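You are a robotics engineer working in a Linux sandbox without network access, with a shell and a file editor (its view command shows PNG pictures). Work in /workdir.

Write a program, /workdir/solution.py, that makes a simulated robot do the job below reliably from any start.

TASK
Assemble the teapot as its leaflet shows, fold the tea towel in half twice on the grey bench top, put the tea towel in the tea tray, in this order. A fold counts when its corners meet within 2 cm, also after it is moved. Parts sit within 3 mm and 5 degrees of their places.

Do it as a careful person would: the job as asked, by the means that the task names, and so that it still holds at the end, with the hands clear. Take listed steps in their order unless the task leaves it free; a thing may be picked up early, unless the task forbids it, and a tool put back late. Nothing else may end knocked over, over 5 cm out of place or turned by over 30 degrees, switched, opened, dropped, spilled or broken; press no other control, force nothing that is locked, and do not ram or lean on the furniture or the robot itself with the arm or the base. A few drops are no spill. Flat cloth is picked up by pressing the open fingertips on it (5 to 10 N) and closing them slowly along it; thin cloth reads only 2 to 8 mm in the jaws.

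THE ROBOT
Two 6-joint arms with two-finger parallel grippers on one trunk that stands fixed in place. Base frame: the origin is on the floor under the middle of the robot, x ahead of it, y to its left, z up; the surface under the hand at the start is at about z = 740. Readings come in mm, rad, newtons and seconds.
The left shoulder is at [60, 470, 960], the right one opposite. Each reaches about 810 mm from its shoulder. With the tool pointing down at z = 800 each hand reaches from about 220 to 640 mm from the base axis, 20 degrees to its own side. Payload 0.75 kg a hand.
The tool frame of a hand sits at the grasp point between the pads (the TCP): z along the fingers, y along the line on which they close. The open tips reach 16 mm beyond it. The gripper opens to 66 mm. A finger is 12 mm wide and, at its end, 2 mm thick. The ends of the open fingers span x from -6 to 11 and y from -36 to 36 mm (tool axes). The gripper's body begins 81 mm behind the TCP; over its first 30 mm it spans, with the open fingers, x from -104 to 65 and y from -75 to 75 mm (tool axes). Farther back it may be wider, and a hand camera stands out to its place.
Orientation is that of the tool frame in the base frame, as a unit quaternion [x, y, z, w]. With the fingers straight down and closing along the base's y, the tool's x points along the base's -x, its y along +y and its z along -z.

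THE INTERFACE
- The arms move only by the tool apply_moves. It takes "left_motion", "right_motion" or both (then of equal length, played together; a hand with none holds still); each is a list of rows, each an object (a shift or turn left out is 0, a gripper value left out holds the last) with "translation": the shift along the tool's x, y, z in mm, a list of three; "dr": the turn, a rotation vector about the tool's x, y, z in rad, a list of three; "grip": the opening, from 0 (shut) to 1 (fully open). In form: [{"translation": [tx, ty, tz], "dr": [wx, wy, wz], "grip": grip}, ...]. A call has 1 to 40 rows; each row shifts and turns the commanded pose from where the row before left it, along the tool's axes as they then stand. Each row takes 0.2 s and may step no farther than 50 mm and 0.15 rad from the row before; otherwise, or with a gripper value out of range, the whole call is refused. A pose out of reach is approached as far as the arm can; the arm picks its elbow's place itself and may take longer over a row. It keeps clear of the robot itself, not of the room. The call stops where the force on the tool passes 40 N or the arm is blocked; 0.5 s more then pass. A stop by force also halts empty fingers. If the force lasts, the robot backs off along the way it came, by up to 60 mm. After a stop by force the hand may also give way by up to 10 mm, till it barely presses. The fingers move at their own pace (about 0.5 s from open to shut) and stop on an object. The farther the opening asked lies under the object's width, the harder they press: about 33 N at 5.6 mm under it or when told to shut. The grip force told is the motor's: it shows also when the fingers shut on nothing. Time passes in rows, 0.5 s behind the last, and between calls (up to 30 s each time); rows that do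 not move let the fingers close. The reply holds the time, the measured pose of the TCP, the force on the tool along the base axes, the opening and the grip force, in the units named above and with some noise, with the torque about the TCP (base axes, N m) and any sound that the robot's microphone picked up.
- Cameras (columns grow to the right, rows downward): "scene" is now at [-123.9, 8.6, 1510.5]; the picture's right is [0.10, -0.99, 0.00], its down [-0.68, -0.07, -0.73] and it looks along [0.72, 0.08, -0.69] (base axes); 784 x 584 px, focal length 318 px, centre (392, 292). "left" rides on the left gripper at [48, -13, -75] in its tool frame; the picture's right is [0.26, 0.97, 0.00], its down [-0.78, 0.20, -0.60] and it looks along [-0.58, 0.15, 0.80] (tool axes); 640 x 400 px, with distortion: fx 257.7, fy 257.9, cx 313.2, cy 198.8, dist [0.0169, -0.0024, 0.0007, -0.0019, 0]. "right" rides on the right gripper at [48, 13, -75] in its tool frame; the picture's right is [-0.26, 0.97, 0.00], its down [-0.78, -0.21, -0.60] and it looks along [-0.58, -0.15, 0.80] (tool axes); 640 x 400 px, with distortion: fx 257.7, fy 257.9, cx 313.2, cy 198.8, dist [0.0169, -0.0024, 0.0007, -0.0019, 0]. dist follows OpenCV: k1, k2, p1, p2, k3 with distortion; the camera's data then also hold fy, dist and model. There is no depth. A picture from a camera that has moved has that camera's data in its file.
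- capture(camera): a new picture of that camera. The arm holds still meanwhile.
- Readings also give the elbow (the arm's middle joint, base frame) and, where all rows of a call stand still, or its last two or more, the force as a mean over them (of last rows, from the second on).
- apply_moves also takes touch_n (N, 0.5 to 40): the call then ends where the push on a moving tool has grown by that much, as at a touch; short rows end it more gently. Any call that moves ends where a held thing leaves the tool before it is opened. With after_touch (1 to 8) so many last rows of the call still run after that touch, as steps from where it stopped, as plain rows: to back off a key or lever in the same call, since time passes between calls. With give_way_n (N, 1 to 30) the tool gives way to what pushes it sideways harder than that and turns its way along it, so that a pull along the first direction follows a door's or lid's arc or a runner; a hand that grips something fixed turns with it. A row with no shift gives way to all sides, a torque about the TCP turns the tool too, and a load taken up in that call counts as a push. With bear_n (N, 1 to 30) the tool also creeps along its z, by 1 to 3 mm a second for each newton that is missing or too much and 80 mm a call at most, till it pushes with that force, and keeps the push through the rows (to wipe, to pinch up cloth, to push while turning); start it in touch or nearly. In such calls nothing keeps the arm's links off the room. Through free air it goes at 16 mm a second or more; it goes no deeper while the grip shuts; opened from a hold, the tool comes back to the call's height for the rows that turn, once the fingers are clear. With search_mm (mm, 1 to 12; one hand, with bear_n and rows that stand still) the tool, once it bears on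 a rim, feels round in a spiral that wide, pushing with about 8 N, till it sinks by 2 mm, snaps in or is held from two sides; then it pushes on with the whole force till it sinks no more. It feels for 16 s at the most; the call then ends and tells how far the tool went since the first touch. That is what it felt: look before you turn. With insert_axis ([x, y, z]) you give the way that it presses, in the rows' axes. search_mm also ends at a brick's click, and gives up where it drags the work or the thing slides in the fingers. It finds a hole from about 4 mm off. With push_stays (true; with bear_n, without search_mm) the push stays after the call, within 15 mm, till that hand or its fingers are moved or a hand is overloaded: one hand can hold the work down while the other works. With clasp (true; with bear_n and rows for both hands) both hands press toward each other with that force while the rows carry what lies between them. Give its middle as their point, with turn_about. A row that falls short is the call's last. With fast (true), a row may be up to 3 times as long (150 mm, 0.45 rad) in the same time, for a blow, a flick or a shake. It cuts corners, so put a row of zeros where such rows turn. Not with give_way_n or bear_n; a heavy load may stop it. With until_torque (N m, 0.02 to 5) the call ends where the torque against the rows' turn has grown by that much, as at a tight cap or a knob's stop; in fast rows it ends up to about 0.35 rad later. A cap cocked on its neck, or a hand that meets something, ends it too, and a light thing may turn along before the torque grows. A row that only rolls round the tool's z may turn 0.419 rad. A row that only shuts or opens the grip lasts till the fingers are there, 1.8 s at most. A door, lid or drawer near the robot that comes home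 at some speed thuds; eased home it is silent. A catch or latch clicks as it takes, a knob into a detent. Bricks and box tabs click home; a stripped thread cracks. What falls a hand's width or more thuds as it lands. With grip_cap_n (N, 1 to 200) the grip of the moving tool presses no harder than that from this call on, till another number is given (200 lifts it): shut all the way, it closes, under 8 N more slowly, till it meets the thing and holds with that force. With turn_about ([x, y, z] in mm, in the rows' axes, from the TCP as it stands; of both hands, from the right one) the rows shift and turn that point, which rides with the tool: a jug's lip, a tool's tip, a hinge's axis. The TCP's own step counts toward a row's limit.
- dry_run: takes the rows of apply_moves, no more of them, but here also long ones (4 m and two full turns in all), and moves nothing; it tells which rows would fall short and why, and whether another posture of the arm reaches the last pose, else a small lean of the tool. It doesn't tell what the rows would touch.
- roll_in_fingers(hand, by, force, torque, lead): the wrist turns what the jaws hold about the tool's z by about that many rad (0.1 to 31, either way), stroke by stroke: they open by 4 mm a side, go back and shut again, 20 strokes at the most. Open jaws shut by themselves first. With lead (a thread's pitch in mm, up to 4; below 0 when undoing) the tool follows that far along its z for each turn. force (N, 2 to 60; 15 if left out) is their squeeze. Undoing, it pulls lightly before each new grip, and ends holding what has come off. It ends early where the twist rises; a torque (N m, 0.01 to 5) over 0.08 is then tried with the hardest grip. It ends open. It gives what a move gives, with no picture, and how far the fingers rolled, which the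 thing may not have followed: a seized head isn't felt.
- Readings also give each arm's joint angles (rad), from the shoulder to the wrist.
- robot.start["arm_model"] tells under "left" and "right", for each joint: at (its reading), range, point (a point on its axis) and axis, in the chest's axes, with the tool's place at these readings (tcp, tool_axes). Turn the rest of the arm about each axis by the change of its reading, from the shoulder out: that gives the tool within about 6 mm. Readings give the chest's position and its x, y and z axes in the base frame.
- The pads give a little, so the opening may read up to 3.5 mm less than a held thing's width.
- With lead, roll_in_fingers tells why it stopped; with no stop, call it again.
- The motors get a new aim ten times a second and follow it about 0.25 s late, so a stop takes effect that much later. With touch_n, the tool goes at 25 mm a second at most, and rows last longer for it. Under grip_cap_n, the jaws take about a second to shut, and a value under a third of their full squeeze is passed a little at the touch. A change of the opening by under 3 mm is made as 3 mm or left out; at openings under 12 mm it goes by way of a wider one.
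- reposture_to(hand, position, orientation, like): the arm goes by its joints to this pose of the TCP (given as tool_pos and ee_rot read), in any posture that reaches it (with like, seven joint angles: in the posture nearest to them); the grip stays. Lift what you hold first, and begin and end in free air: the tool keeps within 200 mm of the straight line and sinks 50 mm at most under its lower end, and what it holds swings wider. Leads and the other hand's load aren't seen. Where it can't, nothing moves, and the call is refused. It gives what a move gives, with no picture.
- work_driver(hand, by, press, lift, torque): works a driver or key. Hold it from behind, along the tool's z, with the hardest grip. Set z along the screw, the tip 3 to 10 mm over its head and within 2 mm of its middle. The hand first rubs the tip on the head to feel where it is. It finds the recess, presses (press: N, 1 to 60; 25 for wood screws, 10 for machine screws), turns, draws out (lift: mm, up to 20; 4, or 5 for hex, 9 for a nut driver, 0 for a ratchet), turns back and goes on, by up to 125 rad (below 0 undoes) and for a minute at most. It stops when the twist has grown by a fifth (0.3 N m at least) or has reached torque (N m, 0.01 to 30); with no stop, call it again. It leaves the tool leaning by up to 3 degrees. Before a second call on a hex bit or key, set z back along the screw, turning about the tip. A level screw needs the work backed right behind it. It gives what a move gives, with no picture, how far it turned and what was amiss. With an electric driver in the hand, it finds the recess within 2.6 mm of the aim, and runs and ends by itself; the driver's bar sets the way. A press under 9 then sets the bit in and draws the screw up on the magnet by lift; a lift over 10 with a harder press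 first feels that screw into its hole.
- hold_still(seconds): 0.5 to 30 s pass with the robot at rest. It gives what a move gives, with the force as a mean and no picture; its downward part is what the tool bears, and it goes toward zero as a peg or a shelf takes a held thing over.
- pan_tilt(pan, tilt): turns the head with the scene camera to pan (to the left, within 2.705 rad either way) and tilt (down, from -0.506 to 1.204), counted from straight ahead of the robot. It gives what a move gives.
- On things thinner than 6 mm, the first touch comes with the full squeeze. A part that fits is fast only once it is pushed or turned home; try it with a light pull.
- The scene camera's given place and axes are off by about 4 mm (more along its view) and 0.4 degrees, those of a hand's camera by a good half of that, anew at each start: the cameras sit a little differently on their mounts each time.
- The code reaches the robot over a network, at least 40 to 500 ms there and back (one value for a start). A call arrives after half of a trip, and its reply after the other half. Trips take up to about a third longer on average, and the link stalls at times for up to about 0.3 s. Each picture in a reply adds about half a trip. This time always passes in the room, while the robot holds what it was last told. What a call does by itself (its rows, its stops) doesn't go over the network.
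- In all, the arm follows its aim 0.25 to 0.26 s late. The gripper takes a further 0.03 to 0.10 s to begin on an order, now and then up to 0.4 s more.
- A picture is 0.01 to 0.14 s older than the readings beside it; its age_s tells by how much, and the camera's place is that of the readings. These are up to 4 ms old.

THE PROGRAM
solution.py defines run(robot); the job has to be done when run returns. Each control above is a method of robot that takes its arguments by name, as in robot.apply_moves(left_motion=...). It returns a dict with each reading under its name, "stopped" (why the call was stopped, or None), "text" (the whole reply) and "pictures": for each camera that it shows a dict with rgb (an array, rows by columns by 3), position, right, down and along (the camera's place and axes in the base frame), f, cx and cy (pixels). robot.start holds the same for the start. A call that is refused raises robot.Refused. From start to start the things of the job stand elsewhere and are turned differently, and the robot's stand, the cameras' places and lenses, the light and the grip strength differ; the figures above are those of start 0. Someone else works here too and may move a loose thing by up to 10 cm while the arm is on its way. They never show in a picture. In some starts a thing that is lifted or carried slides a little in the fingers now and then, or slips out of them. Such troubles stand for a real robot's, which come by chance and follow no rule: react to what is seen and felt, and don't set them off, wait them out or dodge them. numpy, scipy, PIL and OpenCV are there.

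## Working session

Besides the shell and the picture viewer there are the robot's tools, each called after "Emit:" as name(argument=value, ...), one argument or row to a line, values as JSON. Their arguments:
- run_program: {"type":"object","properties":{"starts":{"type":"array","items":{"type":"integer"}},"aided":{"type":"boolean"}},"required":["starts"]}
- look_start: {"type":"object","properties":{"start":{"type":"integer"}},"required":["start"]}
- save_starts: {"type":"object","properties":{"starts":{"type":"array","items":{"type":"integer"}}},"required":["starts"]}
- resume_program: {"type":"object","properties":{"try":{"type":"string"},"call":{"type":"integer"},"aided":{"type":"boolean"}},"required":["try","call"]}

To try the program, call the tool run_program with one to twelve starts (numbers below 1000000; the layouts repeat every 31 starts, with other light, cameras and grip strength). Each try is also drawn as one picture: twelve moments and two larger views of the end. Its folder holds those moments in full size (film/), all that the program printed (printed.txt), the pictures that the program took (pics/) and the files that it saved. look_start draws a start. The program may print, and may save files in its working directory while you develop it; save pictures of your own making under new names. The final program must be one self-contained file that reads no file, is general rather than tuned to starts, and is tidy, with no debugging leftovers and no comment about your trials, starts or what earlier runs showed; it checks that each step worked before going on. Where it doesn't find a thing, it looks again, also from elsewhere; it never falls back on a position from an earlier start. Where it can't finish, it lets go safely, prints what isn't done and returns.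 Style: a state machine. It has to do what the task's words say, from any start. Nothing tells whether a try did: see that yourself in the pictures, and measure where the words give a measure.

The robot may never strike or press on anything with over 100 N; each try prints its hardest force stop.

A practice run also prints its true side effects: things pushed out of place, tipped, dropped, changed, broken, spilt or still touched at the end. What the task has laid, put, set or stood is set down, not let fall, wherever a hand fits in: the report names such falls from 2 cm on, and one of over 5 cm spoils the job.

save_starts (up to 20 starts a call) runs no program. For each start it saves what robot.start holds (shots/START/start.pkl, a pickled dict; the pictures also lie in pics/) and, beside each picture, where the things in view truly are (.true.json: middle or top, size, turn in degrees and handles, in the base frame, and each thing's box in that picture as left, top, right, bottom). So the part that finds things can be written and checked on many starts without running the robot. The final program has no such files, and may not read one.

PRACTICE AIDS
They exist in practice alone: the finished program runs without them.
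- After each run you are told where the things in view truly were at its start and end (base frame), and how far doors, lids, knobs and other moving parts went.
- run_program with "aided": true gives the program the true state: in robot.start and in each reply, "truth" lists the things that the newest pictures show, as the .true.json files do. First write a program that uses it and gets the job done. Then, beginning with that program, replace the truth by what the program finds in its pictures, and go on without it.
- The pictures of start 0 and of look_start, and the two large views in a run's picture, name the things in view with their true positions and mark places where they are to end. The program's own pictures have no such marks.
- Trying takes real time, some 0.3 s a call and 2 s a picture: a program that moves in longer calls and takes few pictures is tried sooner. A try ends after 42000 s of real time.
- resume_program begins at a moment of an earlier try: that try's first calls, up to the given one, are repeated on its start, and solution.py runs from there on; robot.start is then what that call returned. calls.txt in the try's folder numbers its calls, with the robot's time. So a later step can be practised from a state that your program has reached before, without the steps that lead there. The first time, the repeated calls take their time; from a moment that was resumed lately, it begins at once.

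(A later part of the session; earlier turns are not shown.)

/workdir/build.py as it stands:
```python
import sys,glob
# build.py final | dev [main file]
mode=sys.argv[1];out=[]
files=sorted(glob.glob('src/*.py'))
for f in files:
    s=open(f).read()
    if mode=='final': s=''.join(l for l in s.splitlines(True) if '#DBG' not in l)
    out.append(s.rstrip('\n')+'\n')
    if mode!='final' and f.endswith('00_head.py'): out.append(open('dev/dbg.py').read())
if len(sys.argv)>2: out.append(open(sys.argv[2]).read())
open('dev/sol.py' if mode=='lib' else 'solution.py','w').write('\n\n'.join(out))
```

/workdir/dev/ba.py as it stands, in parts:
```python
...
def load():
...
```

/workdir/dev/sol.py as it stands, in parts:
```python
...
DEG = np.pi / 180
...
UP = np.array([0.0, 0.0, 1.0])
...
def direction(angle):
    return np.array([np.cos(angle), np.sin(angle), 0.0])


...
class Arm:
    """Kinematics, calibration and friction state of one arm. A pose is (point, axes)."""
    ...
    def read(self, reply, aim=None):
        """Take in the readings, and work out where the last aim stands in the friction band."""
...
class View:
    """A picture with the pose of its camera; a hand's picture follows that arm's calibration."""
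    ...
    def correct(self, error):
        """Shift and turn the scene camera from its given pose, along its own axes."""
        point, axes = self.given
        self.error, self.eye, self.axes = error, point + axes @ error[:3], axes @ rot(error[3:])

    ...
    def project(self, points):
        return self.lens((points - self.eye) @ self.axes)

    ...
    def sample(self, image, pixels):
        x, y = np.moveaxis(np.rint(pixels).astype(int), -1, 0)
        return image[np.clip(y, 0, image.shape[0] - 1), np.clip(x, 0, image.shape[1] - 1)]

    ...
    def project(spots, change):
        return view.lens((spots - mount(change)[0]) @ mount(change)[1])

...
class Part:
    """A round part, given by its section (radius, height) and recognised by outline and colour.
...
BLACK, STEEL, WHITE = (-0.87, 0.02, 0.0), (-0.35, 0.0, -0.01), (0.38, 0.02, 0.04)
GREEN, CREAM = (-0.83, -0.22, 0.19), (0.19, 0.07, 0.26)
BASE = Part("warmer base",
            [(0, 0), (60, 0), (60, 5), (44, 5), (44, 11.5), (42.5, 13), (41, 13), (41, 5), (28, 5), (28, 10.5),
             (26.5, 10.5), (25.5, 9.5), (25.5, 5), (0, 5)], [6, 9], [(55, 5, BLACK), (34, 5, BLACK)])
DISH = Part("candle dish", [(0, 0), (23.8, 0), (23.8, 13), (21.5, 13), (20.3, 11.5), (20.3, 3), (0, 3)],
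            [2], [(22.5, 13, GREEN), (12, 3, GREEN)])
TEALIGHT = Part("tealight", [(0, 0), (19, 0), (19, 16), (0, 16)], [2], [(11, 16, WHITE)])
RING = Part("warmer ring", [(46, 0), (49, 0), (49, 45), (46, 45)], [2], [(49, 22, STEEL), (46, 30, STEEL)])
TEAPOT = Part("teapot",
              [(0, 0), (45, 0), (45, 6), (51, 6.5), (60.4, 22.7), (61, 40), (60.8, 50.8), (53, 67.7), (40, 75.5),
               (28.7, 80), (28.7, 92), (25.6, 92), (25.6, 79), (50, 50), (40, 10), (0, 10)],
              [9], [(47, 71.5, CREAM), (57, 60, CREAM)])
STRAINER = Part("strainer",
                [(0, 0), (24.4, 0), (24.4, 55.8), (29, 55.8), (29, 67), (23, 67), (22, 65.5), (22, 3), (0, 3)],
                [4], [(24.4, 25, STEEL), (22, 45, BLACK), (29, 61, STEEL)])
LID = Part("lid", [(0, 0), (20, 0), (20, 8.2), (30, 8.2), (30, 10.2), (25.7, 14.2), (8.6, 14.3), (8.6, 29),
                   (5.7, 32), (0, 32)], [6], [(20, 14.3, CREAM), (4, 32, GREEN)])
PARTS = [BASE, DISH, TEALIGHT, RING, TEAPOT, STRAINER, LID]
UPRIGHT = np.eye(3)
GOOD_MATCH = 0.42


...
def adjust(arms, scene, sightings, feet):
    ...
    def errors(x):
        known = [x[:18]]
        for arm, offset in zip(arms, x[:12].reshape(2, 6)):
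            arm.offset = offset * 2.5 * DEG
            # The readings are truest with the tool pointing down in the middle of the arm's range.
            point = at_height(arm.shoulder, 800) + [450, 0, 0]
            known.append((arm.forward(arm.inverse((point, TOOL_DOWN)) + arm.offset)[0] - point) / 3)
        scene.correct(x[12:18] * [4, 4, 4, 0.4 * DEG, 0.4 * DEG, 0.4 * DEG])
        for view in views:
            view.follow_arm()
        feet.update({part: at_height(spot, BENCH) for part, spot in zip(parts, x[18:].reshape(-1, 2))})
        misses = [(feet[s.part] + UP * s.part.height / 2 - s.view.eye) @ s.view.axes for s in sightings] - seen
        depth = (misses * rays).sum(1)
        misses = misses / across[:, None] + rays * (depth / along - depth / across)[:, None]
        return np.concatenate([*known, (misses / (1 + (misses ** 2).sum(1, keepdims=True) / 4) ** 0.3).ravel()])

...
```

View /tmp/m.png

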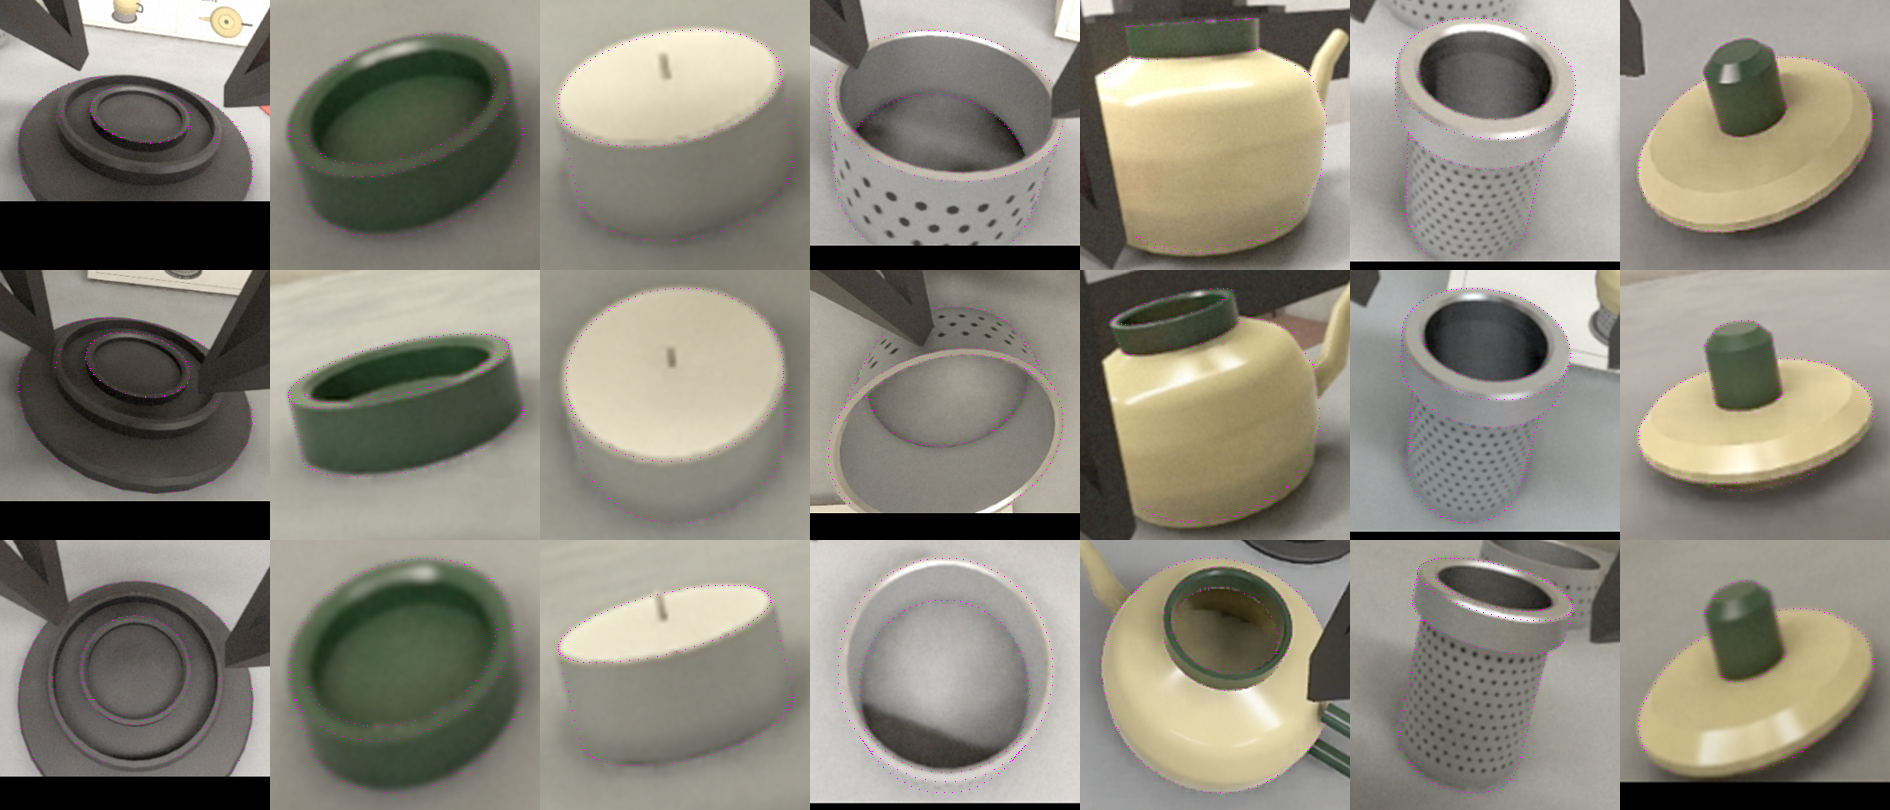

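```bash
cd /workdir && python3 - <<'E'
s=open('src/30_parts.py').read()
a=s.index('BASE = Part(');b=s.index('PARTS = [')
s=s[:a]+'''BASE = Part("warmer base",
            [(0, 0), (59.9, 0), (59.9, 4.7), (45, 4.7), (45, 11.5), (43.5, 13), (41, 13), (41, 5), (28, 5),
             (28, 11), (26, 11), (24.6, 9.5), (24.6, 5), (0, 5)],
            [5, 6, 9, 10], [(55, 5, BLACK), (34, 5, BLACK)])
DISH = Part("candle dish", [(0, 0), (23.6, 0), (23.6, 13), (20.5, 13), (19.3, 11.5), (19.3, 3), (0, 3)],
            [2, 3], [(22.5, 13, GREEN), (12, 3, GREEN)])
TEALIGHT = Part("tealight", [(0, 0), (18.4, 0), (18.4, 16), (0, 16)], [2], [(11, 16, WHITE)])
RING = Part("warmer ring", [(45.7, 0), (48.6, 0), (48.6, 45), (45.7, 45)],
            [2, 3], [(49, 22, STEEL), (45.5, 30, STEEL)])
TEAPOT = Part("teapot",
              [(0, 0), (45, 0), (45, 6), (51.4, 6), (60.3, 22.9), (61.4, 39.5), (60.8, 50.6), (53.2, 67.5),
               (40, 75.4), (28.9, 80.2), (28.9, 92), (25.9, 92), (25.9, 78.2), (50, 50), (40, 10), (0, 10)],
              [9], [(47, 71.5, CREAM), (57, 60, CREAM)])
STRAINER = Part("strainer",
                [(0, 0), (24.4, 0), (24.4, 55.7), (29, 55.7), (29, 67), (22.4, 67), (21, 65.5), (21, 3), (0, 3)],
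                [4, 5], [(24.4, 25, STEEL), (21, 50, BLACK), (29, 61, STEEL)])
LID = Part("lid",
           [(0, 0), (19, 0), (19, 8), (29.8, 8), (29.8, 10), (25.7, 14), (8.7, 14), (8.7, 28.6), (5.4, 32), (0, 32)],
           [6], [(20, 14, CREAM), (4, 32, GREEN)])
'''+s[b:]
open('src/30_parts.py','w').write(s)
s=open('src/40_calib.py').read()
s=s.replace("[0] - point) / 3)","[0] - point) / 1.8)")
open('src/40_calib.py','w').write(s)
E
python3 build.py lib; export OMP_NUM_THREADS=1; python3 dev/cal_t.py 0 > /tmp/a & python3 dev/cal_t.py 1; wait; head -4 /tmp/a; cat > /tmp/t.py <<'E'
import sys,json,glob,os;sys.path.insert(0,'dev')
from sol import *
A=[];tops=[]
for f in sorted(glob.glob('runs/008*/d.pkl')):
    d=pickle.load(open(f,'rb'));c=pickle.load(open(f[:-5]+'cal.pkl','rb'));T={t['name'].split()[-1]:t for t in d['truth']}
    a=Arm('left');a.offset=c[0][0];a.mount=c[1][0];v=View(d['scene']);v.correct(c[2])
    z,r=np.mgrid[110:-10:-.5,-120:120:.5];P=c[3]['teapot']+r[...,None]*direction(T['teapot']['yaw']*DEG)+z[...,None]*UP
    A.append(cv2.remap(v.rgb,v.project(P).astype('f4'),None,cv2.INTER_CUBIC))
    x,y=np.mgrid[960:160:-3,900:-780:-3];P=np.dstack([x,y,x*0+740]);u=v.project(P).astype('f4');tops.append(cv2.remap(v.rgb,u,None,cv2.INTER_LINEAR))
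    col=lambda p:np.round(v.sample(v.colour,v.project(np.array(p,float))),2).tolist()
    print(np.round([col(T['towel']['centre']),col(T['tray'].get('top',T['tray'].get('centre')))],2).tolist(),{k:T['leaflet'][k] for k in('centre','size','yaw')} if 'leaflet' in T else '')
    if 'leaflet' in T:
        t=T['leaflet']
        for sx in(-1,1):
            for sy in(-1,1):
                q=np.array(t['centre'])+direction(t['yaw']*DEG)*210*sx+direction(t['yaw']*DEG+np.pi/2)*96.5*sy;cv2.circle(tops[-1],(int((900-q[1])/3),int((960-q[0])/3)),2,(255,0,255),-1)
im=np.vstack([np.hstack([np.mean(A,0).astype('u1'),A[0],A[2],A[3]])[:,:1680],np.hstack([tops[0],tops[2],tops[6]]),np.hstack([tops[1],tops[3],tops[7]])])
cv2.imwrite('/tmp/m.png',im[...,::-1])
E
python3 /tmp/t.py
```

```text
start19 8 [-0.3 -0.  -0.5  0.8  0.8 -2.7] [-0.2 -0.2 -0.1  0.8  0.1  2.2] [14, 11] [-0.4 -0.8] [-0.   0.7] [ 0.1 -0.3] [ 0.3 -2.1] [-0.7 -0.9] [-0.  -0.8] [ 1.2 -0.2]
start27 7 [-1.1 -0.3  0.1  2.9 -1.1  4. ] [ 0.  -0.3  0.6  0.3 -1.1  3. ] [12, 16] [0.3 1.2] [1.1 0.1] [ 0.9 -0. ] [1.2 1.6] [1.8 2.2] [1.3 1.6] [0.7 0.3]
start4 7 [-0.8  0.2 -0.6  2.   1.7 -4. ] [ 0.6  0.5 -0.9 -1.6  1.8 -2.3] [13, 10] [-4.1 -1. ] [-3.9  0.9] [-3.3  1.5] [-2.1 -0.7] [-4.  -0.6] [-2.6  0.4] [-1.5 -0.7]
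start8 8 [ 0.8 -0.1 -0.2 -2.6  1.3  5.9] [ 1.  -0.2  0.3 -2.6 -0.9  2.2] [18, 17] [-2.3 -0.3] [ 0.6 -1.8] [ 0.6 -2.3] [-2.2 -0.3] [-2.4 -2.4] [-1.6 -0.2] [ 0.8 -2.3]
warmer ring 16 [64.6 70.2 79.1] [-0.3  0.5  1.8] [0.3 0.6 2. ]
teapot 10 [53.3 69.3 83.5] [-1.7 -0.3  0.6] [0.2 0.7 1.2]
strainer 16 [55.7 69.5 76.6] [-0.3  1.4  2.5] [0.3 0.5 1.1]
warmer base 15 [73.2 76.5 79.3] [-0.2  0.3  2.3] [0.1 0.8 2.2]
tealight 19 [77.  83.1 88.8] [-0.3  0.4  0.8] [0.1 0.3 0.9]
candle dish 17 [65.6 71.5 81.6] [-0.7  0.5  3.3] [0.2 0.4 1.7]
lid 18 [59.3 83.3 92.9] [-0.1  0.6  1.6] [0.2 0.5 1.4]
start11 7 [ 0.5 -0.2 -0.2 -1.5  0.3 -0.6] [-0.3 -0.3  0.5  0.7 -0.7 -1.7] [14, 10] [-0.1 -0.8] [-0.5 -1.1] [ 0.3 -2.1] [ 1.6 -0.7] [ 0.1 -0.8] [-0.5 -0.5] [-0.4 -0.6]
start25 7 [-1.4 -0.2 -0.1  3.8 -0.5  2.2] [-0.1 -0.3  0.3  0.5 -0.3 -2.7] [14, 12] [3.1 2.5] [-0.3  0.4] [-0.1  0.5] [2.9 1.2] [2.6 2.4] [2. 1.] [-0.2  0.1]
start3 7 [ 0.6 -0.2  0.1 -2.3 -0.3 -1.4] [-0.1  0.6 -1.1 -0.2  2.3 -1.8] [18, 11] [-1.2 -1.1] [-3.4  1. ] [-3.4 -0.1] [-0.6 -2.1] [-0.9 -2. ] [-1.8 -1. ] [-3.1 -2.4]
start6 7 [ 0.2  0.3 -0.7 -0.6  1.6 -1.9] [-0.5  0.2 -0.6  1.3  1.  -1.6] [13, 8] [-2.9  0.2] [-2.5 -0.2] [-1.7  0. ] [-3.   0.1] [-2.8 -0.5] [-2.9 -0.7] [-1.9  0.2]
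[[-0.21, 0.77, 0.09], [-0.29, 0.34, 0.32]] 
[[-0.23, 0.75, 0.09], [-0.33, 0.33, 0.35]] 
[[-0.21, 0.78, 0.07], [-0.29, 0.34, 0.33]] 
[[-0.21, 0.77, 0.09], [-0.3, 0.35, 0.33]] 
[[-0.2, 0.77, 0.07], [-0.29, 0.33, 0.31]] 
[[-0.21, 0.76, 0.09], [-0.35, 0.34, 0.34]] 
[[-0.21, 0.76, 0.09], [-0.3, 0.34, 0.33]] 
[[-0.2, 0.77, 0.09], [-0.33, 0.34, 0.34]] 
```

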